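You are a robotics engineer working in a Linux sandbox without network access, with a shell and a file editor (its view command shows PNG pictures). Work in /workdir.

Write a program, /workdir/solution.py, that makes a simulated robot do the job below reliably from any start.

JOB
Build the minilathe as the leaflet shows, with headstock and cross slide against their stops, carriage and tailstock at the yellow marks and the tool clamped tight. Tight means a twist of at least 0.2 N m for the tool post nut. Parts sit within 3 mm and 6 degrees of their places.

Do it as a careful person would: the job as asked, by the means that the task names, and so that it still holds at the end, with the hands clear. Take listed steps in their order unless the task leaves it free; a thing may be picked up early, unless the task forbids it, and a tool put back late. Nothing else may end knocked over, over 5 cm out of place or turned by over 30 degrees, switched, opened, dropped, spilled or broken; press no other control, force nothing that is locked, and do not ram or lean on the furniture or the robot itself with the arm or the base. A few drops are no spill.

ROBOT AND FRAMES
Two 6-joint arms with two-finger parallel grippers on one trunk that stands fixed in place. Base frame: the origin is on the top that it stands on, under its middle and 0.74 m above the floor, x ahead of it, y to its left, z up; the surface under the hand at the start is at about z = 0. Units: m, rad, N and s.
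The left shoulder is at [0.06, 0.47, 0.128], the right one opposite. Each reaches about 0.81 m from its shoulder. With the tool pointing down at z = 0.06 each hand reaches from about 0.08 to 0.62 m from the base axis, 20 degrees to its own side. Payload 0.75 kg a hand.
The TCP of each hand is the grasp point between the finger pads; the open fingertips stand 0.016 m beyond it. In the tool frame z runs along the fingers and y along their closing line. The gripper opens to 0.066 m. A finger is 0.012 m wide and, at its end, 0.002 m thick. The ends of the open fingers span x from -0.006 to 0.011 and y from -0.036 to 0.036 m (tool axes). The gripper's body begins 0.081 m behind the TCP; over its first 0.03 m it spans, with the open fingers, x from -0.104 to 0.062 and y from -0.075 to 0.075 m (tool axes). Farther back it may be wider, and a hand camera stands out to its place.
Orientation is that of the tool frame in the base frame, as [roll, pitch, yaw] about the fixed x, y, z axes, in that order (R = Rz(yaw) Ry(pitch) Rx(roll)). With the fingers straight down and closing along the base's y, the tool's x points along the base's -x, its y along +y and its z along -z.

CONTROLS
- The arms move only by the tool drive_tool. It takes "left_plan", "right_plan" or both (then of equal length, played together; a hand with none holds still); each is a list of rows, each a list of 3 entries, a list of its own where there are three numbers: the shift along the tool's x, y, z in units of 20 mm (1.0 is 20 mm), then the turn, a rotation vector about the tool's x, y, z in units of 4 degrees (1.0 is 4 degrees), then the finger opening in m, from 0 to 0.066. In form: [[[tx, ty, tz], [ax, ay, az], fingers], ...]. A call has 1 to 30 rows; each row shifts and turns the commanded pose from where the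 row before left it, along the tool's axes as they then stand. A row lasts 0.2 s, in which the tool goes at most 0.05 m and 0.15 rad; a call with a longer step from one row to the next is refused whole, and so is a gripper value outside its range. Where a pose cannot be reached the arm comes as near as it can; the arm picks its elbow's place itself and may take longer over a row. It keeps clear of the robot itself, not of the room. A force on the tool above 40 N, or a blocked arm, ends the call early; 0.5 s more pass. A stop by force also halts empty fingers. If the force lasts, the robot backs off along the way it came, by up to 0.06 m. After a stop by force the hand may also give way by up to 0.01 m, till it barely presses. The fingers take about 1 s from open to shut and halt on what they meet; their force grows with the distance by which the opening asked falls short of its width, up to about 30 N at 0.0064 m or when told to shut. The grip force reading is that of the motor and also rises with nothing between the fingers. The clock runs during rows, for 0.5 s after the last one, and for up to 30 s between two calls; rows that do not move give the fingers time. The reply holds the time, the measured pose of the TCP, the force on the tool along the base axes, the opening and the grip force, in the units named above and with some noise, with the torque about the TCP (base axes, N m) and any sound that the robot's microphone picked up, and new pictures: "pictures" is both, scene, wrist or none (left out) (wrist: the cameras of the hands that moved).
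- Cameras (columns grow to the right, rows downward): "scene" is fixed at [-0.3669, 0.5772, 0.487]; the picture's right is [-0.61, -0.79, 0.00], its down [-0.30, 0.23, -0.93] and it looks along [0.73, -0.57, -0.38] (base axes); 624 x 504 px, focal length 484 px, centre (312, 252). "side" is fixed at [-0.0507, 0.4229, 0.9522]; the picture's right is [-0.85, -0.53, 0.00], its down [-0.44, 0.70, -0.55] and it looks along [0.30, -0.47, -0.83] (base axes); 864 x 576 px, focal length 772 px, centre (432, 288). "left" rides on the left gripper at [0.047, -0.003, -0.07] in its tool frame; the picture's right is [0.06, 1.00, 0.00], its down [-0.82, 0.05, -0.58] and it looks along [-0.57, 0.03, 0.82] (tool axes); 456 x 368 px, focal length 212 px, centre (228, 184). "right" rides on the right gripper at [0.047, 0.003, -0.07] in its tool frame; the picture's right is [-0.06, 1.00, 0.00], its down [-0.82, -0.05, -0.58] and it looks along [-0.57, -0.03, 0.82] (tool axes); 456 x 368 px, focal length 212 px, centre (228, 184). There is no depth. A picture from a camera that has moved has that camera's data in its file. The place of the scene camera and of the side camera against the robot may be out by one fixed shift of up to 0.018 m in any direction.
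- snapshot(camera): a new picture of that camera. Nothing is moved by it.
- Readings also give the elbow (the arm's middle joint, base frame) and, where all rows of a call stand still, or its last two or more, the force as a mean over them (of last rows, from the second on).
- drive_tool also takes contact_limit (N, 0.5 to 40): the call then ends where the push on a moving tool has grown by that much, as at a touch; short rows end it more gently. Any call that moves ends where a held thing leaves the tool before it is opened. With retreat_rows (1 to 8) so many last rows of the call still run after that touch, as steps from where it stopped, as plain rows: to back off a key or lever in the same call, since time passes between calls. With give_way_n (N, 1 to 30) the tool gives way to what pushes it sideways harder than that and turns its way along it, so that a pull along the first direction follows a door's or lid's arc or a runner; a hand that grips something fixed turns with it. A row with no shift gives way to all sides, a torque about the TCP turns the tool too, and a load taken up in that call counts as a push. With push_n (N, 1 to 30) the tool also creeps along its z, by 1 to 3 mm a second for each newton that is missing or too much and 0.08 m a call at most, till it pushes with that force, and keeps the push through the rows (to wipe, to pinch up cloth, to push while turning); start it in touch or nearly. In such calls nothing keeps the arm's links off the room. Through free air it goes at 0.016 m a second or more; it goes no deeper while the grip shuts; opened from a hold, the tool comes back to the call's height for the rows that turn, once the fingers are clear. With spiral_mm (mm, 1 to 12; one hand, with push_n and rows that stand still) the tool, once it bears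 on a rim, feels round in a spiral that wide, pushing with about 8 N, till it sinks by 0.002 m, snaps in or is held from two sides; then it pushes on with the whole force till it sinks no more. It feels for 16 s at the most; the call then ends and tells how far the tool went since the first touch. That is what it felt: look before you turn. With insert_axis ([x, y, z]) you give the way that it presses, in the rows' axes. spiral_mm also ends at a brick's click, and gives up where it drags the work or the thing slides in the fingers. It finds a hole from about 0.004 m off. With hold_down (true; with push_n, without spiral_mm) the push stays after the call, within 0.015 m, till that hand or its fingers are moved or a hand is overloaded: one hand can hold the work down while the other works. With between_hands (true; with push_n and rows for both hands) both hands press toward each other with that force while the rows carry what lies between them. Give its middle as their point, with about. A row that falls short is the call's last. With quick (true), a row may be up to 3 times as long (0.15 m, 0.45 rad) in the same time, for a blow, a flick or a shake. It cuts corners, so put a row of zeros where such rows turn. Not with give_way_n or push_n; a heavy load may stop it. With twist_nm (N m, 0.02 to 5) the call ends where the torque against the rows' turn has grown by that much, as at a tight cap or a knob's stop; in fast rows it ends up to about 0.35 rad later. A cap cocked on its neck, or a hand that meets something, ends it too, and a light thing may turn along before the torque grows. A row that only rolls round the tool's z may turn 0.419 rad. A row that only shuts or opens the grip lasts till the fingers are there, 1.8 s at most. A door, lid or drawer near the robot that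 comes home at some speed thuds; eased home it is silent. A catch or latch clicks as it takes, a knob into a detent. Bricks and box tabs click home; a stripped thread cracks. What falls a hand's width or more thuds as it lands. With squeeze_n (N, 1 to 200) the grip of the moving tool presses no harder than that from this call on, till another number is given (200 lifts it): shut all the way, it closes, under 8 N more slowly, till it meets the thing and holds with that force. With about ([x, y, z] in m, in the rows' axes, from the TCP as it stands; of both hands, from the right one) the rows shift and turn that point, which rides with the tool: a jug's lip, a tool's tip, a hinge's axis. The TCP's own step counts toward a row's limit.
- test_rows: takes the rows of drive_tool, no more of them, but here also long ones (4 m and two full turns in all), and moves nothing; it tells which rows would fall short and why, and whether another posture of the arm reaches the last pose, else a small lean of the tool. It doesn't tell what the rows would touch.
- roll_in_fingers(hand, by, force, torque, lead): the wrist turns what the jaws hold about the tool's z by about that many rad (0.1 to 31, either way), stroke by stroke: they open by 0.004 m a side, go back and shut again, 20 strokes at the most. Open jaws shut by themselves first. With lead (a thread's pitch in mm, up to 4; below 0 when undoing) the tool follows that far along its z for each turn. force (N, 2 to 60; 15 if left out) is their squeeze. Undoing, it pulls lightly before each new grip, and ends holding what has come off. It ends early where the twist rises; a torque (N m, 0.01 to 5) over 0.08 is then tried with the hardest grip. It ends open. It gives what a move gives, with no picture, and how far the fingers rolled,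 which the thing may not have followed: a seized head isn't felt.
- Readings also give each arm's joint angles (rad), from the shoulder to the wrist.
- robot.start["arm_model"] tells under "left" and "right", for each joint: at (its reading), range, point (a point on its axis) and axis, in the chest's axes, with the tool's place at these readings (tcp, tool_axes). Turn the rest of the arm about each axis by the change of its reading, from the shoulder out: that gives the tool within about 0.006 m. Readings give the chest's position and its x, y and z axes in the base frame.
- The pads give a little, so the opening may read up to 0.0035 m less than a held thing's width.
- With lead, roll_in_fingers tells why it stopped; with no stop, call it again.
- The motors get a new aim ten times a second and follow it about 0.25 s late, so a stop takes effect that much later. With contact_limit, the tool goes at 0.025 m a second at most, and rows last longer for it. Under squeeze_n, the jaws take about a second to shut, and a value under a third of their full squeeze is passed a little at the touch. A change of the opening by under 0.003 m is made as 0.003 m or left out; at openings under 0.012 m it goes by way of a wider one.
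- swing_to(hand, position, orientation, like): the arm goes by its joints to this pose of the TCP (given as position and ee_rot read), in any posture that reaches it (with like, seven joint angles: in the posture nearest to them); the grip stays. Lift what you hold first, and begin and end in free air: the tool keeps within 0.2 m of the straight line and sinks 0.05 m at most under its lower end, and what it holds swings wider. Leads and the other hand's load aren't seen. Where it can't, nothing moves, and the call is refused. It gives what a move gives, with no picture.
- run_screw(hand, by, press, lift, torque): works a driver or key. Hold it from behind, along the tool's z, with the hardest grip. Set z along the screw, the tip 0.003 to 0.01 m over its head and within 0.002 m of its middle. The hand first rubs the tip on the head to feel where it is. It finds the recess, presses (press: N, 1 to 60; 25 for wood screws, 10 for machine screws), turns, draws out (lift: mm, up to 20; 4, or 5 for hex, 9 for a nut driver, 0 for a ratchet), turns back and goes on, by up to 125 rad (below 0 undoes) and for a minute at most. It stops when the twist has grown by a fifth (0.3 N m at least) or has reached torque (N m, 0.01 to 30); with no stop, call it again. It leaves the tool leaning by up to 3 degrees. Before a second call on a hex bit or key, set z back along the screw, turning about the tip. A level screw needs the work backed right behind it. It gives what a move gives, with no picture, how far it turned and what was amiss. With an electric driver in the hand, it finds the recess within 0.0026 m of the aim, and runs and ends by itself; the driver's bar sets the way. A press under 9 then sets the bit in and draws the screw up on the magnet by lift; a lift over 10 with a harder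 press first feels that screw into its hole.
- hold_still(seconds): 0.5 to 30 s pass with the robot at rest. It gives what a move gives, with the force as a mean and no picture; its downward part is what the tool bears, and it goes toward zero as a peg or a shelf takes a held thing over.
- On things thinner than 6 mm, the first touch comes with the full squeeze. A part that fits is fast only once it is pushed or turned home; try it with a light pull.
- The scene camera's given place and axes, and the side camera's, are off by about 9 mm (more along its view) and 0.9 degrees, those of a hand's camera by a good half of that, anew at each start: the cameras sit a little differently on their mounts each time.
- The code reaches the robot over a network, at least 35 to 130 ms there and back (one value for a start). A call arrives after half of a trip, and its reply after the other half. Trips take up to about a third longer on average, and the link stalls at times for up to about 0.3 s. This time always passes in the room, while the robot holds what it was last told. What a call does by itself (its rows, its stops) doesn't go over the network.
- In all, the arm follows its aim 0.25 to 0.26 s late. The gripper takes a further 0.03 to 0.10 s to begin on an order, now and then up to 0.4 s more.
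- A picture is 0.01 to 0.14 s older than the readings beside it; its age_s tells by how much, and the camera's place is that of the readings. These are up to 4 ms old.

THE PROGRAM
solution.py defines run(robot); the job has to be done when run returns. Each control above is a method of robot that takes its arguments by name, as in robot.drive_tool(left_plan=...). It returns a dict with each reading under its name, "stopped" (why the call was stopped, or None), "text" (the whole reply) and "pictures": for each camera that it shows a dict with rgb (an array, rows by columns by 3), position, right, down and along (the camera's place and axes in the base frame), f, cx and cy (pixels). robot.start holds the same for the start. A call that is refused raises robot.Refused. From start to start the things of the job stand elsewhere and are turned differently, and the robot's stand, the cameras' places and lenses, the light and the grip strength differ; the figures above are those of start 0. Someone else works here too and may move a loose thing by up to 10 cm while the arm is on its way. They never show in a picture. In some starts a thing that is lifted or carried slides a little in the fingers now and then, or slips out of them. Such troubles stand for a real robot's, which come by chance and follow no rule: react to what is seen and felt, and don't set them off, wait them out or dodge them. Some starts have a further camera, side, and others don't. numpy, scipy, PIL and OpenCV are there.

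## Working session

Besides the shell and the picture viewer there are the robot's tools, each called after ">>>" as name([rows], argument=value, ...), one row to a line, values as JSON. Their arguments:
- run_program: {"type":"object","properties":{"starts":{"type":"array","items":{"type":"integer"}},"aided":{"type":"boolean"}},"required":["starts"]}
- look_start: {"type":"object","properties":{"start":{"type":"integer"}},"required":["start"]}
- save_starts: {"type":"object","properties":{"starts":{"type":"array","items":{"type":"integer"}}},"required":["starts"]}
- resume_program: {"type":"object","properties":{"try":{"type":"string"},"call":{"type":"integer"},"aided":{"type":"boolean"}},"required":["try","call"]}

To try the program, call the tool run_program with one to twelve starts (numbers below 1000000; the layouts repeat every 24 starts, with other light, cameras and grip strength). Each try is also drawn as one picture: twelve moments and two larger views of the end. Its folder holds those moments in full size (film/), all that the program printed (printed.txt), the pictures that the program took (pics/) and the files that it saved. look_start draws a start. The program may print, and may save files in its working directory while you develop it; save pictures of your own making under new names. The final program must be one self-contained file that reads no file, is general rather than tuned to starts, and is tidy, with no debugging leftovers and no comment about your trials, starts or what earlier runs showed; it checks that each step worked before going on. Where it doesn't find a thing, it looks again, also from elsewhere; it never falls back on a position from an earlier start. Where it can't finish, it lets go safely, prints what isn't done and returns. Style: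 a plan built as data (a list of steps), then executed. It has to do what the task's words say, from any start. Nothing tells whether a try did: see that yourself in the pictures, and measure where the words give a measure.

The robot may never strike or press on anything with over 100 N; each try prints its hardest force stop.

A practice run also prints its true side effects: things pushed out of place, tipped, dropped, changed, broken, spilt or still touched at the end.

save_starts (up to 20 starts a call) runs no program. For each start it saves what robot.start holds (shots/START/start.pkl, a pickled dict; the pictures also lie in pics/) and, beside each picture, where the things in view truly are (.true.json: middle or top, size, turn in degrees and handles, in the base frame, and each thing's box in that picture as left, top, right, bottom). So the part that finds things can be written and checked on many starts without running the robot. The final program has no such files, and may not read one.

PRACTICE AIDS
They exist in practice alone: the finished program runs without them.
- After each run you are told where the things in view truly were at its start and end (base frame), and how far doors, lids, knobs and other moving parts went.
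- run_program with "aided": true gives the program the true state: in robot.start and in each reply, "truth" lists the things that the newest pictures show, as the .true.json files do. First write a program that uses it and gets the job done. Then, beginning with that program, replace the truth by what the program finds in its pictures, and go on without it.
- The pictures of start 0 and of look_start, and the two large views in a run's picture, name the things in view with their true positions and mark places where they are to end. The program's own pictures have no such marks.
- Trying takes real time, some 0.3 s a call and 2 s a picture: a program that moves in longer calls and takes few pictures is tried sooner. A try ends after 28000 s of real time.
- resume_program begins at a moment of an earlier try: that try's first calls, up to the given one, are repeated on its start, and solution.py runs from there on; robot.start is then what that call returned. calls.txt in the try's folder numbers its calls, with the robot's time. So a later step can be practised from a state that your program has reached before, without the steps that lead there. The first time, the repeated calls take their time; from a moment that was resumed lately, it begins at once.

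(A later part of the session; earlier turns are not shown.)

```bash
cd /workdir; cat src/h_plan.py; cat src/b_parts.py
```

```text
from src.g_world import *  # dev


# ---------------------------------------------------------------- keeping clear

def skin(solids, spacing):
    """Points spread over the surfaces of solids."""
    points = []
    for solid in solids:
        first, second = np.split(solid.corners, 2)
        for ring in np.linspace(first, second, int(norm(second - first).max() / spacing) + 2):
            for a, b in zip(ring, np.roll(ring, 1, 0)):
                points += list(np.linspace(a, b, int(norm(b - a) / spacing) + 1, endpoint=False))
        points += [(corner + end.mean(0)) / 2 for end in (first, second) for corner in end]
    points = np.array(points)
    return points[np.unique(np.rint(points / (0.2 * spacing)), axis=0, return_index=True)[1]]


FINGER_SKIN, HAND_SKIN = skin(fingers(0.02)[:4], 10), skin(HAND + fingers(OPEN)[4:], 26)
FINGER_CORNERS, HAND_CORNERS = Shape(*fingers(0.02)[:4]).corners, Shape(*HAND).corners
AMPLE = 30.0


@cache
def part_skin(shape):
    return skin(shape.solids, 12)


def opened(points, opening):
    """Points on the shut fingers, at an opening."""
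    return points + np.outer(np.sign(points[:, 1]), Y) * opening / 2


def hand_skin(opening):
    """Points on the hand in the tool's frame, and the margin that each one keeps."""
    tips = opened(FINGER_SKIN, opening)
    return np.r_[tips, HAND_SKIN], np.r_[(FINGERTIP[2] - tips[:, 2]) / 30, np.full(len(HAND_SKIN), 5)]


def room(things, points, margins=0.0, table=True):
    """For each set of points: the least gap between balls round them and the things, up to AMPLE."""
    flat, margins = points.reshape(-1, 3), np.broadcast_to(margins, points.shape[:-1]).ravel()
    bottom = flat[:, 2] - margins
    least = np.minimum(bottom, AMPLE) if table else np.full(len(flat), AMPLE)
    low, high = flat.min(0) - margins.max() - AMPLE, flat.max(0) + margins.max() + AMPLE
    for thing in things:
        T = thing.T
        corners = apply(T, thing.shape.corners)
        first, last = corners.min(0), corners.max(0)
        if np.all((last > low) & (first < high)):
            near = np.flatnonzero(bottom < last[2] + AMPLE)
            near = near[np.maximum(first - flat[near], flat[near] - last).max(1) - margins[near] < least[near]]
            least[near] = np.minimum(least[near], thing.shape.distance(apply(inv(T), flat[near])) - margins[near])
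    return least.reshape(points.shape[:-1]).min(-1)


def arm_room(arm, q, opening, things, held=None):
    """The least gap between the things and an arm, with what it holds, in each of several postures."""
    _, joints, axes = arm.frames(q)
    shoulder, elbow, wrist = np.moveaxis(joints[:, 1:4], 1, 0)
    bend = shoulder + (rot(-UPPER_ARM[0] / UPPER_ARM[2] * axes[:, 1]) @ (elbow - shoulder)[..., None])[..., 0]
    links = np.moveaxis(np.r_[np.linspace(shoulder, bend, 7)[4:], np.linspace(elbow, wrist, 8)], 0, 1)
    points, margins = hand_skin(opening)
    if held:
        points = np.r_[points, apply(arm.eye() @ held.local, part_skin(held.shape))]
        margins = np.pad(margins, (0, len(points) - len(margins)))
    things = things + [Thing("robot", OWN_FOOT, shift(*arm.shoulder[:2]))]
    return room(things, np.concatenate([links, apply(arm.tool(q), points)], 1), np.r_[np.linspace(52, 40, 11), margins])


def duration(arm, first, second):
    """Roughly how many rows an arm takes from one posture to another."""
    change = np.abs(second - first)
    return np.maximum(norm(change * (450, 450, 350, 150, 200, 0)) / 42, norm(change) / 0.14)


def route(arm, goal, things, held=None):
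    """Closely spaced postures that lead an arm clear of the things to a goal, and the room at each; or None."""
    start, tight = arm.q, np.inf
    between = np.array([start, (start + goal) / 2, goal])
    raised = arm.solve(moved(arm.tool(between)[:, None], np.outer((25, 60, 120, 200), Z))).reshape(-1, 6)
    leant = (between[:, None] + np.array([(0, -15, 0, 0, 0, 0), (0, -20, -15, 0, 25, 0)]) * DEG).reshape(-1, 6)
    for scattered in (0, 40):
        tried = np.linspace(start, goal, scattered) + RANDOM.normal(size=(scattered, 6)) * 20 * DEG - np.array([0, 15, 0, 0, 0, 0]) * DEG
        nodes = np.r_[raised[np.isfinite(raised[:, 0])], leant, tried, [arm.parked]]
        nodes = np.r_[[start, goal], np.clip(nodes, JOINT_LOW, JOINT_HIGH)]
        gaps = arm_room(arm, nodes, arm.fingers, things, held)
        tight = min(4, gaps[:2].min() - 1)
        nodes = nodes[(gaps > 10) | (np.arange(len(nodes)) < 2)]
        costs, legs = duration(arm, nodes[:, None], nodes) + 1, {}
        for _ in range(150):
            lengths, before = shortest_path(costs, indices=0, return_predecessors=True)
            if not np.isfinite(lengths[1]):
                break
            pairs = [(before[1], 1)]
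            while pairs[0][0]:
                pairs.insert(0, (before[pairs[0][0]], pairs[0][0]))
            fresh = [pair for pair in pairs if pair not in legs]
            if not fresh:
                return tuple(np.concatenate(part) for part in zip(*map(legs.get, pairs)))
            for i, j in fresh:
                postures = np.linspace(nodes[i], nodes[j], int(2 * costs[i, j]) + 1)[1:]
                gaps = arm_room(arm, postures, arm.fingers, things, held)
                legs[i, j] = postures, gaps
                low = np.maximum(100 - arm.frames(postures)[0][:, 2, 3], 0)
                costs[i, j] += (((AMPLE - gaps) / 12) ** 2 + (low / 40) ** 2).sum() if gaps.min() > tight else np.inf
    return None


def viewpoint(arm, spot, distance, things, earlier):
    """A posture from which the camera has a free view of a spot between the fingers, unlike earlier views; or None."""
    leans = [turn(rot(Z * way * DEG) @ X, tilt) for tilt in (18, 36) for way in range(0, 360, 45)] + [shift()]
    tools = pose(spot) @ np.array(leans)[:, None] @ turn(Z, np.arange(0, 360, 30)) @ turn(Y, 180) @ shift(5, 0, -distance)
    q = arm.solve(tools.reshape(-1, 4, 4))
    q = q[np.isfinite(q[:, 0])]
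    eyes = arm.camera(q)[:, :3, 3]
    sights = unit(eyes - spot)
    novelty = np.min([norm(sights - unit(eye - spot)) for eye in earlier] + [np.full(len(q), 1.3)], 0)
    around = spot + 15 * VIEWS[::15]
    for n in np.argsort(strain(q) + duration(arm, arm.q, q) / 25 - 6 * novelty + 4 * np.abs(sights[:, 2] - 0.7))[:60]:
        others = [thing for thing in things if norm(thing.middle - spot) > 20]
        free = cast(others, eyes[n], unit(around - eyes[n]))[0] > norm(around - eyes[n]) - 30
        if free.mean() > 0.8 and arm_room(arm, q[n:n + 1], OPEN, things)[0] > 14:
            return q[n]
    return None


# ---------------------------------------------------------------- choosing grips

STAND_OFF, LIFT, PICK_GAP, RELEASE_GAP, REGRIP_COST = 40, 30, 5, 3, 6


@dataclass(eq=False)
class Grip:
    """The tool's pose in a part's frame."""
    T: np.ndarray
    width: float
    cost: float = 0


@dataclass
class Place:
    """The poses through which a held part comes to rest, or backwards, through which it's taken away."""
    path: np.ndarray
    gap: float
    cost: float = 0
    kind: str = "rest"
    short: float = 0


@cache
def grips(name):
    """All the ways to grip a part without touching it elsewhere."""
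    shape, found = SHAPES[name], []
    for rank, (axis, width, middle, depths) in enumerate(PINCHES[name]):
        for side, depth in product(SIDES, depths):
            other = np.roll(axis, 1)
            poses = (pose(middle, np.c_[np.cross(side * axis, other), side * axis, other]) @ turn(Y, np.arange(0, 360, 15))
                     @ shift(0 if name == "nut" else -2.5, 0, depth - FINGERTIP[2]))
            points, margins = hand_skin(width + 2 * RELEASE_GAP)
            clear = room([Thing(name, shape, shift())], apply(poses, points), margins, table=False) > 0.5
            found += [Grip(T, width, rank + 0.7 * (depth < depths[0])) for T in poses[clear]]
    return found


def symmetries(name, flips=False):
    """The turns that leave a part as it is."""
    shape = SHAPES[name]
    turns = turn(Z, np.arange(0, 360, 15 if shape.round else 180 if name == "stop" else 360))
    return np.r_[turns, turns @ pose(2 * shape.centre) @ turn(X, 180)] if flips and name == "ring" else turns


def from_above(T, height=LIFT):
    return moved(T, np.outer((height, height / 3, 0), Z))


def rests(part, things, ups):
    """Places where a part can be set down on the free table with one of some axes up."""
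    places, spots = [], np.c_[even_points(260) * (440, 760) + (90, -440), np.full(260, 6)]
    free = clearance(things, spots, table=False)
    for rank, up in enumerate(ups):
        T = pose(R=Rotation.align_vectors(Z, up)[0].as_matrix()) @ pose(-part.shape.centre)
        corners = apply(T, part.shape.corners)
        spare = free - norm(corners[:, :2]).max()
        chosen = np.flatnonzero(spare > 10)[:60]
        for n, yaw in product(chosen, np.arange(0, 360, 30)):
            rest = shift(*spots[n, :2], -corners[:, 2].min()) @ turn(Z, yaw + 7 * n) @ T
            places.append(Place(from_above(rest), PICK_GAP, 0.7 * rank + 8 / spare[n]))
    return places


def strain(q):
    """A cost for joints near the ends of their ranges."""
    return 2 * np.exp(-np.minimum(q - JOINT_LOW, JOINT_HIGH - q) / (7 * DEG)).sum(-1)


def rough_costs(arms, places, choices):
    """For each place, and each arm with each grip: a lower bound of the cost of holding the part there."""
    tools = np.array([place.path[-1] for place in places])[:, None] @ np.array([grip.T for grip in choices])
    corners = np.array([np.r_[HAND_CORNERS, opened(FINGER_CORNERS, grip.width + 2 * RELEASE_GAP)] for grip in choices])
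    above = np.einsum("pgi,gci->pgc", tools[..., 2, :3], corners, optimize=True).min(-1) + tools[..., 2, 3] > 0.5
    costs = np.full((len(arms),) + above.shape, np.inf)
    for arm, cost in zip(arms, costs):
        stretch = norm(apply(tools, -WRIST_TO_TCP * Z) - arm.shoulder) / (norm(UPPER_ARM) + FOREARM)
        near = above & (stretch < 1)
        cost[near] = (np.nan_to_num(strain(arm.solve(tools[near], exact=False)), nan=np.inf)
                      + 3.5 * (1 + tools[near][:, 2, 2]) + 2 * stretch[near] ** 6)
    return np.hstack(costs + [grip.cost for grip in choices]) + [[place.cost] for place in places]


def blur(arm, grip, part, things, picture):
    """How far a gripped part's origin could be off without the hand's camera showing it, in pictures like a given one."""
    view = copy(picture)
    view.arm, view.width, view.usable, view.T = arm, grip.width, picture.usable.copy(), part.T @ grip.T @ arm.eye()
    view.mask_fingers()
    edges, steps = Edges(view, part, [part] + [thing for thing in things if view.may_show(thing)], 0), play_in_hand(grip.T)
    points, _, slopes = edges.now()
    J = gradients(part.T, points, slopes) @ steps
    return np.sqrt(np.trace(steps[:3] @ np.linalg.solve(np.eye(6) + J.T * edges.trust @ J / np.hypot(1, edges.length / 50), steps[:3].T)))


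def further_cost(arm, grip, place, part, things, picture):
    """What a place costs beyond the rough cost: for tight room and strain along the hand's way, and for a poor view."""
    tools = place.path @ grip.T
    tools = np.r_[tools, tools[-1] @ pose(np.outer((0, 0.2, 0.5, 1), -STAND_OFF * Z))]
    q = arm.solve(tools)
    if not np.abs(np.diff(q, axis=0)).max() < 25 * DEG or (place.kind == "screw" and tools[-1, 2, 2] > -0.995):
        return np.inf
    count = len(place.path)
    least = min(arm_room(arm, q[:count], grip.width, things).min(), arm_room(arm, q[count:], grip.width + 2 * place.gap, things).min())
    if least < 0.4:
        return np.inf
    seen = blur(arm, grip, Thing(part.name, part.shape, place.path[-1]), things, picture)
    return strain(q).max() - strain(q[count - 1]) + 4 / least + (1 if place.kind == "rest" else 4) * max(seen - 0.25, 0)


def cheapest(picks, seats, stops):
    """Rows and columns of the cheapest way from a pick to a seat in cost tables, with up to two stops to change grip."""
    values = [seats.min(0)]
    for _ in range(2 if len(stops) else 0):
        onward = (stops + values[-1]).min(1)[:, None]
        values.append(np.minimum(values[0], REGRIP_COST + (stops + onward).min(0)))
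    totals = picks.min(0) + values[-1]
    column = totals.argmin()
    chain = [(picks[:, column].argmin(), column)]
    while values.pop()[column] < seats[:, column].min():
        onward = stops + values[-1]
        row = (stops[:, column] + onward.min(1)).argmin()
        chain += [(len(picks) + len(seats) + row, column), (len(picks) + len(seats) + row, onward[row].argmin())]
        column = chain[-1][1]
    return chain + [(len(picks) + seats[:, column].argmin(), column)], totals.min()


@dataclass
class Move:
    """One arm takes a part at one place and brings it to another."""
    arm: Arm
    grip: Grip
    source: Place
    target: Place
    cost: float


def plan_move(arms, part, sources, targets, things, picture, holding=None):
    """The first move of the cheapest way to bring a part to one of the targets, or None. Holding is an arm and its grip."""
    choices = grips(part.name) + ([holding[1]] if holding else [])
    places, ends = sources + targets, [len(sources), len(sources) + len(targets)]
    costs, checked, best = rough_costs(arms, places, choices), set(), None
    holds = list(product(arms, choices))
    if holding:
        costs[:ends[0]] = np.inf
        costs[0, holds.index(holding)] = 0
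        checked.add((0, holds.index(holding)))
    for ups in ([], RESTS[part.name][:1], RESTS[part.name][1:]):
        if ups and sources[0].kind != "slot":
            more = rests(part, things, ups)
            rough = rough_costs(arms, more, choices)
            useful = np.flatnonzero(np.isfinite(rough).any(1))
            places, costs = places + [more[row] for row in useful], np.r_[costs, rough[useful]]
        for patience in np.arange(0.3, 25, 0.03):
            chain, bound = cheapest(*np.split(costs, ends))
            if bound == np.inf or (best and best.cost < bound + patience):
                break
            for row, column in chain:
                if (row, column) not in checked and bound < np.inf:
                    extra = further_cost(*holds[column], places[row], part, things, picture)
                    costs[row, column], bound = costs[row, column] + extra, bound + extra
                    checked.add((row, column))
            if bound < (best.cost if best else np.inf):
                best = Move(*holds[chain[0][1]], places[chain[0][0]], places[chain[1][0]], bound)
        STATS.append(round(patience / .03))  # dev
        if best and best.cost < REGRIP_COST * (4 if ups else 2):
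            break
    return best


STATS = []  # dev
from src.a_geo import *  # dev


# ---------------------------------------------------------------- the kit, the room and the hand
# Each part has its origin on its underside, or on the face that leads onto its shaft.
# On the bed, x runs from the headstock to the open end and the yellow marks lie at negative y.

SIDES = (-1, 1)
SPINDLE_HEIGHT = 37.7


def pin(x, y, z, radius, height):
    return [rod("metal", "z", (z, z + height), radius, (x, y)),
            rod("metal", "z", (z + height, z + height + 2.5), (radius, 0.8), (x, y), edges=False)]


def bore(axis, face, radius, at=(0, 0)):
    return rod("hole", axis, (face - 0.05, face + 0.05), radius, at)


def tee_foot(axis, first, last):
    wide, narrow = (11, (-11.4, -5.3)), (8.3, (-11.4, -5.3))
    return [taper("metal", axis, (first + 3.5, last - 3.5), wide, wide),
            taper("metal", axis, (first, first + 3.5), narrow, wide), taper("metal", axis, (last - 3.5, last), wide, narrow),
            taper("metal", axis, (first + 2, last - 2), (5, (-5.3, 0)), (5, (-5.3, 0)), edges=False)]


def tee_slot(axis, along, half, bottom, top):
    sections = [(half, (bottom, top - 12.5))]
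    sections += [((side * inner, side * half), z) for side in SIDES
                 for inner, z in ((12, (top - 12.5, top - 4.3)), (5.6, (top - 4.3, top)))]
    return [taper("black", axis, along, section, section) for section in sections]


def housing(length, width, height, groove):
    return [box("black", length, width, (0, height)), box("hole", length - 0.1, width + 0.05, groove),
            *(box("metal", (side * length, side * (length + 2.6)), width, (0, height)) for side in SIDES)]


def disc_with_hub(radius, thickness, hub, hole):
    return Shape(rod("metal", "z", (hub, hub + thickness), radius), rod("metal", "z", (0, hub), 7.85),
                 bore("z", 0, hole), bore("z", hub + thickness, hole))


def tray(x, y, *blocks):
    """A board with blocks on it, each given by its middle, its half sizes and its top."""
    return Shape(box("wood", x, y, (0, 11.8)),
                 *(box("wood", (a - u, a + u), (b - v, b + v), (11.8, top), edges=False) for a, b, u, v, top in blocks))


SHAPES = {
    "bed": Shape(
        box("black", 155.7, 44.8, (2.3, 10)), *tee_slot("x", (-124.2, 135.9), 22.8, 10, 44),
        box("metal", (-127.7, -124.2), 22.8, (10, 51.8)), box("label", (-104, -39.9), (-39.4, -30.3), (10, 10.1)),
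        *(solid for side in SIDES for x, y in ((-136.8, 35.2), (144.3, 13.1)) for solid in pin(x, side * y, 10, 2.4, 9.3)),
        *(box("yellow", (x - 22, x + 22), y, z) for x in (6.1, 96.1)
          for y, z in (((-42, -29.8), (10, 10.1)), ((-22.9, -22.8), (29.7, 41))))),
    "headstock": Shape(
        *housing(22.2, 22.7, 55.5, (24.7, 30.5)), *tee_foot("x", -22.6, 22.6),
        rod("metal", "x", (24.8, 39.8), 5.9, (0, SPINDLE_HEIGHT)), rod("metal", "x", (-40.1, -24.8), 3.85, (0, SPINDLE_HEIGHT)),
        *pin(0, -12.1, 55.5, 2.6, 7.4), *pin(0, 12.1, 55.5, 2.6, 7.4)),
    "tailstock": Shape(
        *housing(19.2, 22.7, 55.5, (24.7, 30.5)), *tee_foot("x", -19.4, 19.4),
        rod("metal", "x", (21.8, 36.4), 2.85, (0, SPINDLE_HEIGHT)), bore("x", -21.8, 5.15, (0, SPINDLE_HEIGHT))),
    "motor": Shape(
        *housing(22.2, 21.8, 39.5, (16.6, 22.3)), rod("brass", "x", (-40.6, -30.5), 15.3, (0, 18.9)),
        box("label", 17.1, 10.1, (39.5, 39.6)), *(bore("z", 0, 3, (0, side * 12.1)) for side in SIDES)),
    "carriage": Shape(*tee_slot("y", (-39.7, 36.2), 21.85, 0, 15.7), box("metal", 21.85, (36.2, 39.7), (0, 21.7)),
                      *tee_foot("x", -21, 21)),
    "slide": Shape(
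        box("metal", 17.7, 49.7, (0, 9.7)), *tee_foot("y", -22, 49.5), rod("metal", "y", (-64.7, -49.7), 2.85, (0, 4.7)),
        *pin(0, -12, 9.7, 2.85, 27.3), *(box("metal", 17.7, (y - 1.2, y + 1.2), (9.7, 12.5)) for y in (-29, 5))),
    "guard": Shape(
        box("red", (-9.4, -7.4), 27.2, (0, 130.6)), box("red", (-9.4, 11), 27.2, (128.6, 130.6)),
        *(solid for side in SIDES for solid in (
            box("red", (-9.4, 11), (side * 25.2, side * 27.2), (0, 130.6)),
            box("red", 7.85, (side * 27.2, side * 42.5), (0, 7.7)), bore("z", 7.7, 3, (0, side * 35.1))))),
    "gear": disc_with_hub(22.7, 9.9, 4, 4),
    "wheel": disc_with_hub(17.6, 9.5, 5.8, 3.25),
    "chuck": Shape(rod("metal", "z", (0, 11.2), 23.8), rod("metal", "z", (11.2, 21.3), 23.85), bore("z", 0, 6.35),
                   rod("metal", "z", (21.3, 29), (19, 12), edges=False)),
    "centre": Shape(rod("metal", "z", (0, 28.9), 4.9), rod("metal", "z", (28.9, 41), 7.9), rod("metal", "z", (41, 53), (7.9, 0.4))),
    "post": Shape(*(box("blue", x, 14.9, (0, top)) for x, top in (
        ((-17.9, -14.6), 8.6), ((-14.6, -5.2), 3.7), ((-5.2, 7.3), 8.6), ((7.3, 17.9), 11.7))),
                  bore("z", 0, 3.2), bore("z", 8.6, 3.2)),
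    "tool": Shape(box("black", 3.8, (-26.9, 18.8), (0, 7.6)), taper("brass", "y", (18.8, 26.8), (3.8, (0, 7.6)), (1.6, (4, 7.6)))),
    "ring": Shape(rod("metal", "z", (0, 7.6), 15.9), bore("z", 0, 3.25), bore("z", 7.6, 3.25)),
    "nut": Shape(rod("black", "z", (4.6, 12.6), 12.7), rod("black", "z", (0, 4.6), 6.8), bore("z", 0, 2.9), bore("z", 12.6, 2.9)),
    "stop": Shape(box("red", 6.8, 22.8, (0, 41.6)), *(bore("z", 0, 3, (0, side * 13.1)) for side in SIDES)),
    "left tray": tray(120, 100, (-49, -45, 35, 4.5, 24), (-49, -79.5, 35, 4.5, 24)),
    "right tray": tray(120, 100, *((x, y, 4.5, 21, 24) for x, y in ((-56, 51), (-23, 51), (63, 50), (96, 50), (63, -54), (96, -54))),
                       (-83, -71, 2, 2, 22), (-57, -71, 2, 2, 22), (10, -66, 9, 4, 26), (10, -37, 4, 4, 19)),
    "back tray": tray(32, 125, *((x, 28, 2.7, 9.5, 18.5) for x in (-13, 13))),
    "leaflet": Shape(taper("paper", "z", (0, 287), ((0, 2), 211), ((128, 130), 211)),
                     taper("paper", "z", (0, 280), ((6, 195), 209), ((131, 195), 209), edges=False)),
}
# How each part can be gripped, best first: the closing line, the width, the middle of the gripped faces, and how far
# the fingertips may reach past that.
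PINCHES = {
    "headstock": [(Y, 45.4, (0, 0, 32), (9,)), (X, 49.6, (0, 0, 16), (9,)), (Y, 45.4, (13, 0, 44), (6,))],
    "tailstock": [(Y, 45.4, (0, 0, 32), (9,)), (X, 43.6, (0, 0, 18), (9,))],
    "motor": [(Y, 43.6, (-2, 0, 22), (9,)), (Z, 39.5, (-2, 0, 19.8), (9,))],
    "carriage": [(X, 43.7, (0, 0, 8), (5.5, 2)), (Z, 27.1, (0, 0, 2.2), (9,))],
    "slide": [(X, 35.4, (0, 8, 4.8), (3, 0.5)), (X, 35.4, (0, 24, 4.8), (3, 0.5)), (Y, 5.7, (0, -12, 26), (7,))],
    "guard": [(Y, 54.4, (0.8, 0, 105), (7, 3)), (Y, 54.4, (0.8, 0, 75), (7, 3))],
    "gear": [(Y, 42, (0, 0, 9.7), (8, 3))],
    "wheel": [(Y, 35, (0, 0, 10.5), (8, 3))],
    "chuck": [(Y, 47, (0, 0, 12), (8, 3))],
    "centre": [(Y, 15.8, (0, 0, 35.5), (6, 3))],
    "post": [(Y, 29.8, (2, 0, 5), (3, 0.5)), (X, 35.8, (0, 0, 4.5), (2.7, 0.5))],
    "tool": [(X, 7.6, (0, -21.5, 3.8), (3, 1.5)), (Z, 7.6, (0, -10, 3.8), (2,))],
    "ring": [(Y, 31.8, (0, 0, 3.8), (7, 2.2))],
    "nut": [(Y, 25.4, (0, 0, 8.6), (6.5, 2.2))],
    "stop": [(Y, 45.6, (0, 0, 25), (8, 2)), (X, 13.6, (0, 0, 28), (6,)), (Z, 41.6, (0, 0, 20.8), (4.5, 1))],
}
# The axes that may point up when a part is set down on the table, best first.
RESTS = {
    "headstock": [Z, Y, -Y], "tailstock": [Z, X, Y, -Y], "motor": [Z, -X, Y, -Y], "carriage": [Z, -Y], "slide": [Z],
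    "guard": [Z, X], "gear": [X, -Z], "wheel": [X, -Z], "chuck": [X, Z], "centre": [X], "post": [Z, -X, Y, -Y],
    "tool": [Z, X, -X], "ring": [Z], "nut": [Z, X], "stop": [Z, X, -X, Y, -Y],
}
# The weights of the heavier parts, N.
WEIGHTS = {"headstock": 2.5, "motor": 2.3, "tailstock": 2.2, "chuck": 1.2, "slide": 0.8, "carriage": 0.5, "guard": 0.5}
# Where the trays' cradles hold their parts.
CRADLES = {
    "left tray": [("guard", shift(62.9, 61.3, 11.8) @ turn(Z, -90)), ("gear", shift(-50, 52, 32.7) @ turn(X, -90)),
                  ("chuck", shift(-8, 12.7, 34.9) @ turn(X, 90)), ("wheel", shift(-77.5, 0, 28.9) @ turn(Y, -90))],
    "right tray": [("centre", shift(10, -71.6, 27.4) @ turn(X, -90)), ("wheel", shift(-80, -4.2, 28.9) @ turn(X, 90))],
    "back tray": [("tool", shift(0.2, 28.1, 18.7) @ turn(Z, -90))],
}
# What has to be kept clear of: the walls and the other kit from the room's corner, an arm's foot, the wider space round
# it that its hand may not enter, and the robot's post.
ROOM = Shape(box("wall", (-1100, 60), (-60, 0), (0, 900)), box("wall", (0, 60), (0, 1700), (0, 900)),
             box("unknown", (-510, -270), (968, 1400), (0, 65)),
             taper("unknown", "z", (0, 300), ((-200, 0), (1020, 1500)), ((-70, 0), (1020, 1500))))
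ARM_FOOT = Shape(rod("unknown", "z", (0, 22), 108), rod("unknown", "z", (22, 150), 62), box("unknown", (-200, -40), 60, (0, 70)))
OWN_FOOT = Shape(rod("unknown", "z", (0, 80), 120), rod("unknown", "z", (80, 120), (120, 62)), rod("unknown", "z", (120, 175), 62))
TRUNK = Shape(rod("unknown", "z", (0, 125), 54), taper("unknown", "z", (125, 900), (30, 30), ((-290, -230), 30)))


def fingers(opening):
    """In the tool's frame: the blades of both fingers, their knuckles and their roots."""
    def across(side, inner, outer):
        return side * (opening / 2 + inner), side * (opening / 2 + outer)

    return [*(taper("finger", "z", (-53, 16), ((-23.6, 22.8), across(side, 5.45, 30.3)), ((-1.4, 8.3), across(side, 0, 2.15)))
              for side in SIDES),
            *(box("finger", (-23.6, 23.5), across(side, 12, 31), (-53, -41), edges=False) for side in SIDES),
            *(box("finger", (-23.6, 22.8), across(side, 5.45, 30.3), (-79, -53), edges=False) for side in SIDES)]


HAND = [box("finger", (-28, 22), 75, (-111, -79)), box("finger", (-104, -58), 23, (-140, -88)),
        box("finger", (-62, -20), 18, (-135, -105)), box("finger", (20, 62), 11, (-92, -68)), box("finger", 28, 28, (-200, -106))]
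```

```bash
cd /workdir; cat src/j_rig.py; cat src/g_world.py
```

```text
from src.i_steps import *  # dev
import pickle, time  # dev
np.set_printoptions(precision=2, suppress=True, linewidth=190)  # dev


# ---------------------------------------------------------------- moving and looking

class Trouble(Exception):
    """Something didn't go as expected; the step is taken up again from how things then stand."""


class OutOfTime(Exception):
    """The job has taken far longer than it should."""


TIME_LIMIT = 3600
# The stations of the survey: turns of the waist, and for each in turn the reaches and rolls of the hand.
SURVEY = {"right": (2, 24, 46, 68), "left": (26, 47, 68)}
SWEEPS = ((310, 165), (310, 0), (460, 80), (460, -90)), ((460, -165), (460, 0), (310, -80), (310, 90))
# Where on the table each large thing is looked for: ranges of x and y, and the greatest turn.
FIXTURES = {"leaflet": ((440, 640), (-240, 100), 12), "bed": ((60, 500), (-400, 140), 180),
            "left tray": ((180, 460), (60, 300), 24), "right tray": ((180, 460), (-560, -300), 24),
            "back tray": ((360, 560), (-340, -20), 24)}
SCENERY = ("room", "leaflet", "robot")


class Rig:
    """The robot in its world: moves the arms, takes pictures and finds things."""

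    def __init__(self, robot):
        self.robot, self.world = robot, None
        self.arms = [Arm(name, robot.start) for name in SURVEY]
        self.picture, self.support, self.deadline = None, {}, robot.start["time"] + TIME_LIMIT
        self.log, self.time, self.calls, self.tag = [], 0, 0, ""  # dev

    def note(self, *words):  # dev
        print(f"{self.time:6.0f} c{self.calls} p{len(self.log)}", *words, flush=True)  # dev

    def s(self, *things):  # dev
        return " ".join("%.2f/%.0f" % self.support.get(t, (0, 0)) for t in things)  # dev

    def held(self, arm):
        return next((thing for thing in self.world.things if thing.carrier is arm), None)

    def obstacles(self, *but):
        return [thing for thing in self.world.things if thing not in but and not isinstance(thing.carrier, Arm)]

    def sighted(self):
        return [thing for thing in self.obstacles() if thing.missed < LOST]

    def send(self, arm, rows, aims, look=False):
        """Has an arm follow rows that end at joint aims, and takes a picture at the end if asked to look."""
        for first in range(0, len(rows), 30):
            last = min(first + 30, len(rows))
            options = {"pictures": "wrist"} if look and last == len(rows) else {}
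            reply = self.robot.drive_tool(**{arm.name + "_plan": rows[first:last]}, **options)
            self.time, self.calls = reply["time"], self.calls + 1  # dev
            arm.read(reply)
            arm.aim = aims[last - 1]
            if reply["time"] > self.deadline:
                raise OutOfTime
            if reply["stopped"] or "out of reach" in reply["text"]:
                self.note("STOP", reply["stopped"], reply["text"][-200:].replace("\n", " "))  # dev
                arm.aim, arm.anchored = arm.q, False
                raise Trouble(f"the {arm.name} arm stopped short")
            if "sound" in reply["text"] or "heard" in reply["text"]: self.note("SOUND", reply["text"][-200:].replace("\n", " "))  # dev
        self.last = dict(trim=arm.trim, aim=arm.aim, force=reply[arm.name + "_force"], truth=reply.get("truth"))  # dev
        if look:
            self.picture = HandPicture(arm, reply["pictures"][arm.name])
            self.see(self.picture)

    def drive(self, arm, postures, look=True, learn=0.4, **push):
        """Takes an arm through postures, a row or more to each, and learns a share of how far it ends off the last."""
        aims, lead = arm.aims(np.array(postures), **push)
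        self.send(arm, *arm.rows(np.r_[aims, aims[-1:]]), look)
        arm.trim = np.clip(arm.trim + learn * (arm.q - postures[-1]) * np.abs(lead), -1.5 * DEG, 1.5 * DEG)
        return self.picture

    def roll(self, arm, angle, look=True):
        """Turns a hand about its own axis."""
        shares = np.r_[np.linspace(0, 1, int(abs(angle) / 0.25) + 2), 1]
        rows = [[[0, 0, 0], [0, 0, share * float(angle) / (4 * DEG)], arm.fingers / 1000] for share in np.diff(shares).tolist()]
        self.send(arm, rows, arm.aim + np.outer(shares[1:] * angle, np.arange(6) == 5), look)

    def doubt(self, thing, expected=FAIR_SUPPORT):
        """By how many edge marks the last picture falls short of an expected support for a thing."""
        support, length = self.support.get(thing, (0, 0))
        return (expected - support) * length

    def see(self, picture):
        """Brings the world up to date by a picture, following things that have been shifted a little."""
        if self.world:
            picture.mask_fingers()
            watched = [thing for thing in self.world.things if thing.name not in SCENERY and thing.missed < LOST]
            self.support = self.world.see(picture, watched)
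            for thing in sorted(self.support, key=self.doubt, reverse=True)[:2]:
                movers = [thing] + [link for link in thing.chain[1:] if link.carrier]
                before = [link.T for link in movers], self.support[thing]  # dev
                if self.doubt(thing) > 3 and thing.name not in CRADLES and any(self.world.follow(picture, link) for link in movers):
                    self.support = self.world.see(picture, watched)
                    self.note("  followed", thing.name, np.round(before[1], 2), self.s(thing), *(gap(T, link.T) / six(1, 1) for T, link in zip(before[0], movers)))  # dev
            for thing in self.support:
                thing.missed = max(thing.missed + self.doubt(thing, 0.25 if thing.name in CRADLES else 0.4), 0)
        self.log.append(dict(self.last, tag=self.tag, call=self.calls, time=self.time, arm=picture.arm.name, q=picture.q, width=picture.width, T=picture.T, tool=picture.arm.tool(), calibration=picture.arm.calibration, mount=picture.arm.mount, f=picture.f, jpg=cv2.imencode(".jpg", picture.rgb, [cv2.IMWRITE_JPEG_QUALITY, 96, cv2.IMWRITE_JPEG_SAMPLING_FACTOR, cv2.IMWRITE_JPEG_SAMPLING_FACTOR_444])[1], things=[(t.name, t.T, getattr(t.carrier, "name", None), self.support.get(t)) for t in self.world.things] if self.world else []))  # dev

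    def anchor(self, arm):
        """Makes the robot's own aim for an arm the one that is kept here."""
        T = arm.frames(arm.aim)[0]
        try:
            reply = self.robot.swing_to(hand=arm.name, position=(T[:3, 3] / 1000).tolist(),
                                        orientation=Rotation.from_matrix(T[:3, :3]).as_euler("xyz").tolist())
        except self.robot.Refused:
            self.note("anchor refused")  # dev
            return
        self.calls += 1  # dev
        arm.read(reply)
        arm.anchored = True

    def go(self, arm, goal, look=True):
        """Moves an arm round the things to a posture, slowly where it comes near them; the other arm waits aside."""
        if not np.isfinite(goal).all():
            raise Trouble(f"the {arm.name} arm can't reach")
        for other in self.arms:
            if other is not arm and norm(other.q - other.parked) > 8 * DEG and goal is not arm.parked:
                self.go(other, other.parked, look=False)
        found = route(arm, goal, self.obstacles(), self.held(arm))
        if not found:
            raise Trouble(f"the {arm.name} arm has no free way")
        postures, gaps = np.r_[[arm.q], found[0]], found[1]
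        rows = np.r_[0, np.cumsum(duration(arm, postures[:-1], postures[1:]) / np.clip(gaps / AMPLE, 0.3, 0.95))]
        times = np.r_[np.arange(0.5, rows[-1] - 0.8), max(rows[-1] - 0.3, 0), rows[-1]]
        postures = np.transpose([np.interp(times, rows, joint) for joint in postures.T])
        picture = self.drive(arm, postures, look and arm.anchored, learn=0.25)
        if not arm.anchored:
            self.anchor(arm)
            picture = self.drive(arm, [goal], look)
        return picture

    def shift_to(self, arm, T, look=True, **options):
        """Moves the tool straight to a nearby pose."""
        start = arm.tool()
        change = gap(start, T)
        count = int(max(norm(change[:3]) / 9, norm(change[3:]) / (3 * DEG))) + 1
        postures = arm.solve(nudge(start, np.outer(np.arange(1, count + 1) / count, change)))
        if not np.isfinite(postures).all():
            raise Trouble(f"the {arm.name} arm can't reach")
        return self.drive(arm, postures, look, **options)

    def set_fingers(self, arm, opening):
        arm.fingers = float(min(opening, OPEN))
        self.send(arm, [[[0, 0, 0], [0, 0, 0], arm.fingers / 1000]], [arm.aim])

    def get_clear(self, arm):
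        """Takes an empty hand just far enough away that nothing is between its fingers or beside them."""
        tool = arm.tool()
        tools = np.r_[tool @ pose(np.outer((20, 40, 70, 100), -Z)), moved(tool, np.outer((40, 80, 140), Z))]
        postures = np.array([q for q in (arm.q, *arm.solve(tools), arm.parked) if np.isfinite(q[0])])
        gaps = np.min([arm_room(arm, postures, opening, self.obstacles()) for opening in np.linspace(0, OPEN, 5)], 0)
        first = np.minimum(gaps, 7).argmax()
        if first:
            self.go(arm, postures[first])

    def open_to(self, arm, opening):
        """Sets the fingers of an empty hand, in free air."""
        if abs(min(opening, OPEN) - arm.fingers) > 1:
            self.get_clear(arm)
            self.set_fingers(arm, opening)

    def survey(self, arms, aside=0):
        """Pictures of the whole table from well above it."""
        pictures = []
        for arm in arms:
            self.open_to(arm, OPEN)
            for n, waist in enumerate(SURVEY[arm.name]):
                for reach, roll in SWEEPS[(n + bool(aside)) % 2]:
                    goal = arm.station(waist + aside, reach, roll)
                    pictures.append(self.go(arm, goal) if self.world else self.drive(arm, [goal]))
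            self.go(arm, arm.parked, look=False) if self.world else self.drive(arm, [arm.parked], look=False)
        return pictures

    def explore(self):
        """Calibrates the arms and finds the room, the trays, the bed and the parts."""
        for arm in self.arms:
            self.anchor(arm)
            self.drive(arm, [arm.parked], look=False)
        pictures = self.survey(self.arms)
        self.world = world = World(self.arms, calibrate(self.arms, pictures))
        for shape, T in [(TRUNK, shift())] + [(ARM_FOOT, shift(*arm.shoulder[:2])) for arm in self.arms]:
            world.put(Thing("robot", shape, T), T, FIXED)
        search, missing = Search(pictures, world.things), [step.part for step in PLAN]
        for name, ranges in FIXTURES.items():
            thing = find_fixture(search, name, *ranges).thing
            world.put(thing, thing.T, FIXED if name in SCENERY else LEVEL)
            search.explain(thing)
            for part, cradle in CRADLES.get(name, ()):
                T = thing.T @ cradle
                find = search.polish(part, T, search.views_of(apply(T, SHAPES[part].centre), 8))
                if find.support > FAIR_SUPPORT:
                    world.put(find.thing, find.thing.T, LYING)
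                    missing.remove(part)
        self.room = find_room(search)
        world.put(self.room, self.room.T, FIXED)
        del search
        for picture in pictures:
            world.see(picture, [thing for thing in world.things if thing.name not in SCENERY])
        for picture in pictures:
            world.change_posture(picture.arm, picture.q + np.pi)
            picture.T = picture.arm.camera(picture.q)
        self.note("missing", missing)  # dev
        self.find(missing, pictures)

    def views(self, spot, distance, count, earlier=()):
        """Makes some earlier pictures of a spot up to a number, from other sides."""
        pictures = list(earlier)
        for arm in sorted(self.arms, key=lambda arm: norm(arm.shoulder - spot)):
            while len(pictures) < count and not self.held(arm):
                goal = viewpoint(arm, spot, distance, self.obstacles(), [p.T[:3, 3] for p in pictures])
                if goal is None:
                    break
                try:
                    self.open_to(arm, OPEN)
                    pictures.append(self.go(arm, goal))
                except Trouble:
                    break
        return pictures

    def examine(self, thing, names, earlier, others):
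        """Looks closely at a roughly placed thing. Returns the named parts that it may be, each in its likeliest pose."""
        self.tag = "inspect " + thing.name  # dev
        close, others = self.views(thing.middle, 25 + thing.shape.radius, 3), self.sighted() + others
        search = Search(close + earlier, others)
        finds = rivals(search, thing, names, list(range(len(search.pictures))))
        if max(finds).support < CLEAR_SUPPORT:
            finds += identify(search, thing.middle, sorted(set(names)))
        best = max(finds).thing
        for count in (3, 5, 7):
            close = self.views(best.middle, 25 + best.shape.radius, count, close)
            fit(best, close, others, (2, 1.2, 0.8), LYING)
            turned, lead = other_way_round(best, close, others)
            self.note("   way round", best.name, len(close), round(lead, 1))  # dev
            best.local = turned if lead > 0 else best.local
            if abs(lead) > TELLTALE:
                break
        self.note("close", thing.name, thing.middle, len(close), [(f.thing.name, round(f.evidence), round(float(f.support), 2)) for f in finds])  # dev
        return [find for find in finds if find.support > FAIR_SUPPORT]

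    def find(self, names, pictures, around=None):
        """Looks for parts in some pictures, then closely at each place where one seems to lie. Returns those found."""
        corner = self.room.T[:2, 3]
        low, high = np.array([-20, corner[1]]), corner + (0, 965)
        if around is not None:
            low, high = np.maximum(low, around[:2] - 170), np.minimum(high, around[:2] + 170)
        search = Search(pictures, self.sighted())
        places = find_parts(search, names, search.spots(low, high, 12 + 2 * len(names)))
        self.note("rough", [[(f.thing.name, round(f.evidence), round(float(f.support), 2)) for f in finds] for finds in places])  # dev
        places = [finds for finds in places if any(find in finds for find in share_out(places, names))]
        rough = sorted((max(finds).thing for finds in places), key=lambda thing: (thing.middle[1] < 0, thing.middle[1]))
        backing = {thing: [pictures[n] for n in search.views_of(thing.middle, 3)] for thing in rough}
        del search
        for thing in rough:
            self.world.put(thing, thing.T, FIXED)
            thing.missed = LOST
        try:
            places = [self.examine(thing, names, backing[thing], [other for other in rough if other is not thing]) for thing in rough]
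        finally:
            self.world.things = [thing for thing in self.world.things if thing not in rough]
        found = [find.thing for find in share_out(places, names)]
        for thing in found:
            self.world.put(thing, thing.T, LYING)
        return found
from src.f_find import *  # dev


# ---------------------------------------------------------------- what is where

LEAST_SUPPORT = 0.3


def play(spread, frame=np.eye(4)):
    """The play of a thing that may move by a spread along the axes of a frame, which is given in its own."""
    R = frame[:3, :3]
    return np.block([[R, np.tensordot(frame[:3, 3], CROSS, 1) @ R], [0 * R, R]]) * spread


def play_in_hand(grip):
    """The play of a part that the tool holds at a pose in the part's frame."""
    return play(six((1.0, 0.3, 1.0), (1, 2.5, 1)), grip)


FIXED, LEVEL, LYING = play(six(0, 0)), play(six((2, 2, 0), (0, 0, 1))), play(six(1.5, 3))


class World:
    """The known things and the arms' errors, all kept up to date from pictures by one Kalman filter."""

    def __init__(self, arms, covariance):
        size = len(CALIBRATION_SPREAD)
        self.slots = {arm: slice(n * size, (n + 1) * size) for n, arm in enumerate(arms)}
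        self.postures = {arm: arm.q + np.pi for arm in arms}
        self.covariance, self.things = covariance, []

    def put(self, thing, T, play, carrier=None):
        """Starts afresh on a thing, at a pose that is known to within its play."""
        if thing not in self.slots:
            self.slots[thing] = slice(len(self.covariance), len(self.covariance) + 6)
            self.covariance = np.pad(self.covariance, (0, 6))
        if thing not in self.things:
            self.things.append(thing)
        self.covariance[self.slots[thing]] = self.covariance[:, self.slots[thing]] = 0
        thing.carrier, thing.local, thing.play, thing.missed = carrier, inv(carrier.T) @ T if carrier else T, play, 0
        self.loosen(thing, 1)

    def loosen(self, thing, share):
        """Allows for a thing's having moved by a share of its play."""
        self.covariance[self.slots[thing], self.slots[thing]] += share ** 2 * thing.play @ thing.play.T

    def follow(self, picture, thing, reach=1):
        """Looks within a thing's play for a pose that a picture bears out clearly better. Returns whether there is one."""
        start = best = thing.local
        others = [t for t in self.things if t is not thing and picture.may_show(t)]
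        slack = reach * thing.play * (norm(thing.play.T) > 1 if len(thing.chain) > 1 else 1)

        def worth(widths, share):
            return sum(e.length * (e.support() - 0.62) for e in fit(thing, [picture], others, widths, share * slack))

        least = max(worth([1], 0), 0) + 7
        for size in np.linspace(0, 4, 12 * reach):
            thing.local = stepped(start, slack @ RANDOM.normal(size=6) * size)
            gain = worth((6, 3, 1.5, 0.8), 3 / np.sqrt(reach))
            if gain > least and np.abs(np.linalg.pinv(slack) @ gap(np.eye(4), inv(start) @ thing.local)).max() < 8:
                best, least = thing.local, gain
        thing.local = best
        if best is not start:
            self.put(thing, thing.T, thing.play, thing.carrier)
        return best is not start

    def change_posture(self, arm, q):
        """The part of an arm's errors that goes with its posture fades as it moves."""
        kept = np.exp(-0.02 - norm(q - self.postures[arm]) / (40 * DEG))
        slot = slice(self.slots[arm].stop - 6, self.slots[arm].stop)
        self.postures[arm], arm.calibration = q, np.r_[arm.calibration[:-6], kept * arm.calibration[-6:]]
        self.covariance[slot] *= kept
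        self.covariance[:, slot] *= kept
        self.covariance[slot, slot] += (1 - kept ** 2) * np.diag(POSTURE_SPREAD ** 2)

    def jacobian(self, picture, thing, points, slopes):
        """How offsets across a thing's edges change with the filter's state."""
        J = np.zeros((len(points), len(self.covariance)))
        for link in thing.chain:
            J[:, self.slots[link]] = gradients(link.T, points, slopes)
        if thing.chain[-1].carrier is not picture.arm:
            J[:, self.slots[picture.arm]] = -gradients(picture.T, points, slopes) @ picture.sway
        return J

    def see(self, picture, things):
        """Corrects the state by some things' edges in a picture. Returns the support and the length of each one's edges."""
        arm = picture.arm
        self.change_posture(arm, picture.q)
        scene = [t for t in self.things if picture.may_show(t)]
        things = [t for t in things if t in scene]
        before, calibration = {t: t.local for t in self.things}, arm.calibration

        def move(step):
            arm.calibration = calibration + step[self.slots[arm]]
            picture.T = arm.camera(picture.q)
            for thing, local in before.items():
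                thing.local = stepped(local, step[self.slots[thing]])

        def doubt(edges):
            points, _, slopes = edges.now()
            J = self.jacobian(picture, edges.thing, points, slopes)
            return np.clip(np.sqrt((J @ self.covariance * J).sum(1).mean()), 1.3, 6)

        def settle(found, widths, step):
            for share in (0, 0, 0.3, 0.6, 1, 1):
                H, b = 0 * self.covariance, 0 * step
                for edges, width in zip(found, widths):
                    points, slopes, away, weights = edges.equations(width ** (1 - share) * 0.7 ** share)
                    J = self.jacobian(picture, edges.thing, points, slopes)
                    H, b = H + J.T * weights @ J, b + J.T @ (weights * away)
                covariance = np.linalg.solve(np.eye(len(H)) + self.covariance @ H, self.covariance)
                step = covariance @ (b + H @ step)
                move(step)
            return step, covariance

        zero, support = np.zeros(len(self.covariance)), {}
        move(zero)
        first = [e for e in (Edges(picture, t, scene, 14) for t in things) if e.length > 8]
        while True:
            step, covariance = settle(first, [doubt(e) for e in first], zero)
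            found = [Edges(picture, e.thing, scene, 4) if np.abs(e.now()[1]).max() > 2.5 else e for e in first]
            if found != first:
                step, covariance = settle([e for e in found if len(e)], np.ones(len(found)), step)
            support.update((e.thing, (e.support(), e.length)) for e in found)
            if all(support[e.thing][0] > LEAST_SUPPORT for e in first):
                self.covariance = (covariance + covariance.T) / 2
                return support
            first = [e for e in first if support[e.thing][0] > LEAST_SUPPORT]
            move(zero)
```

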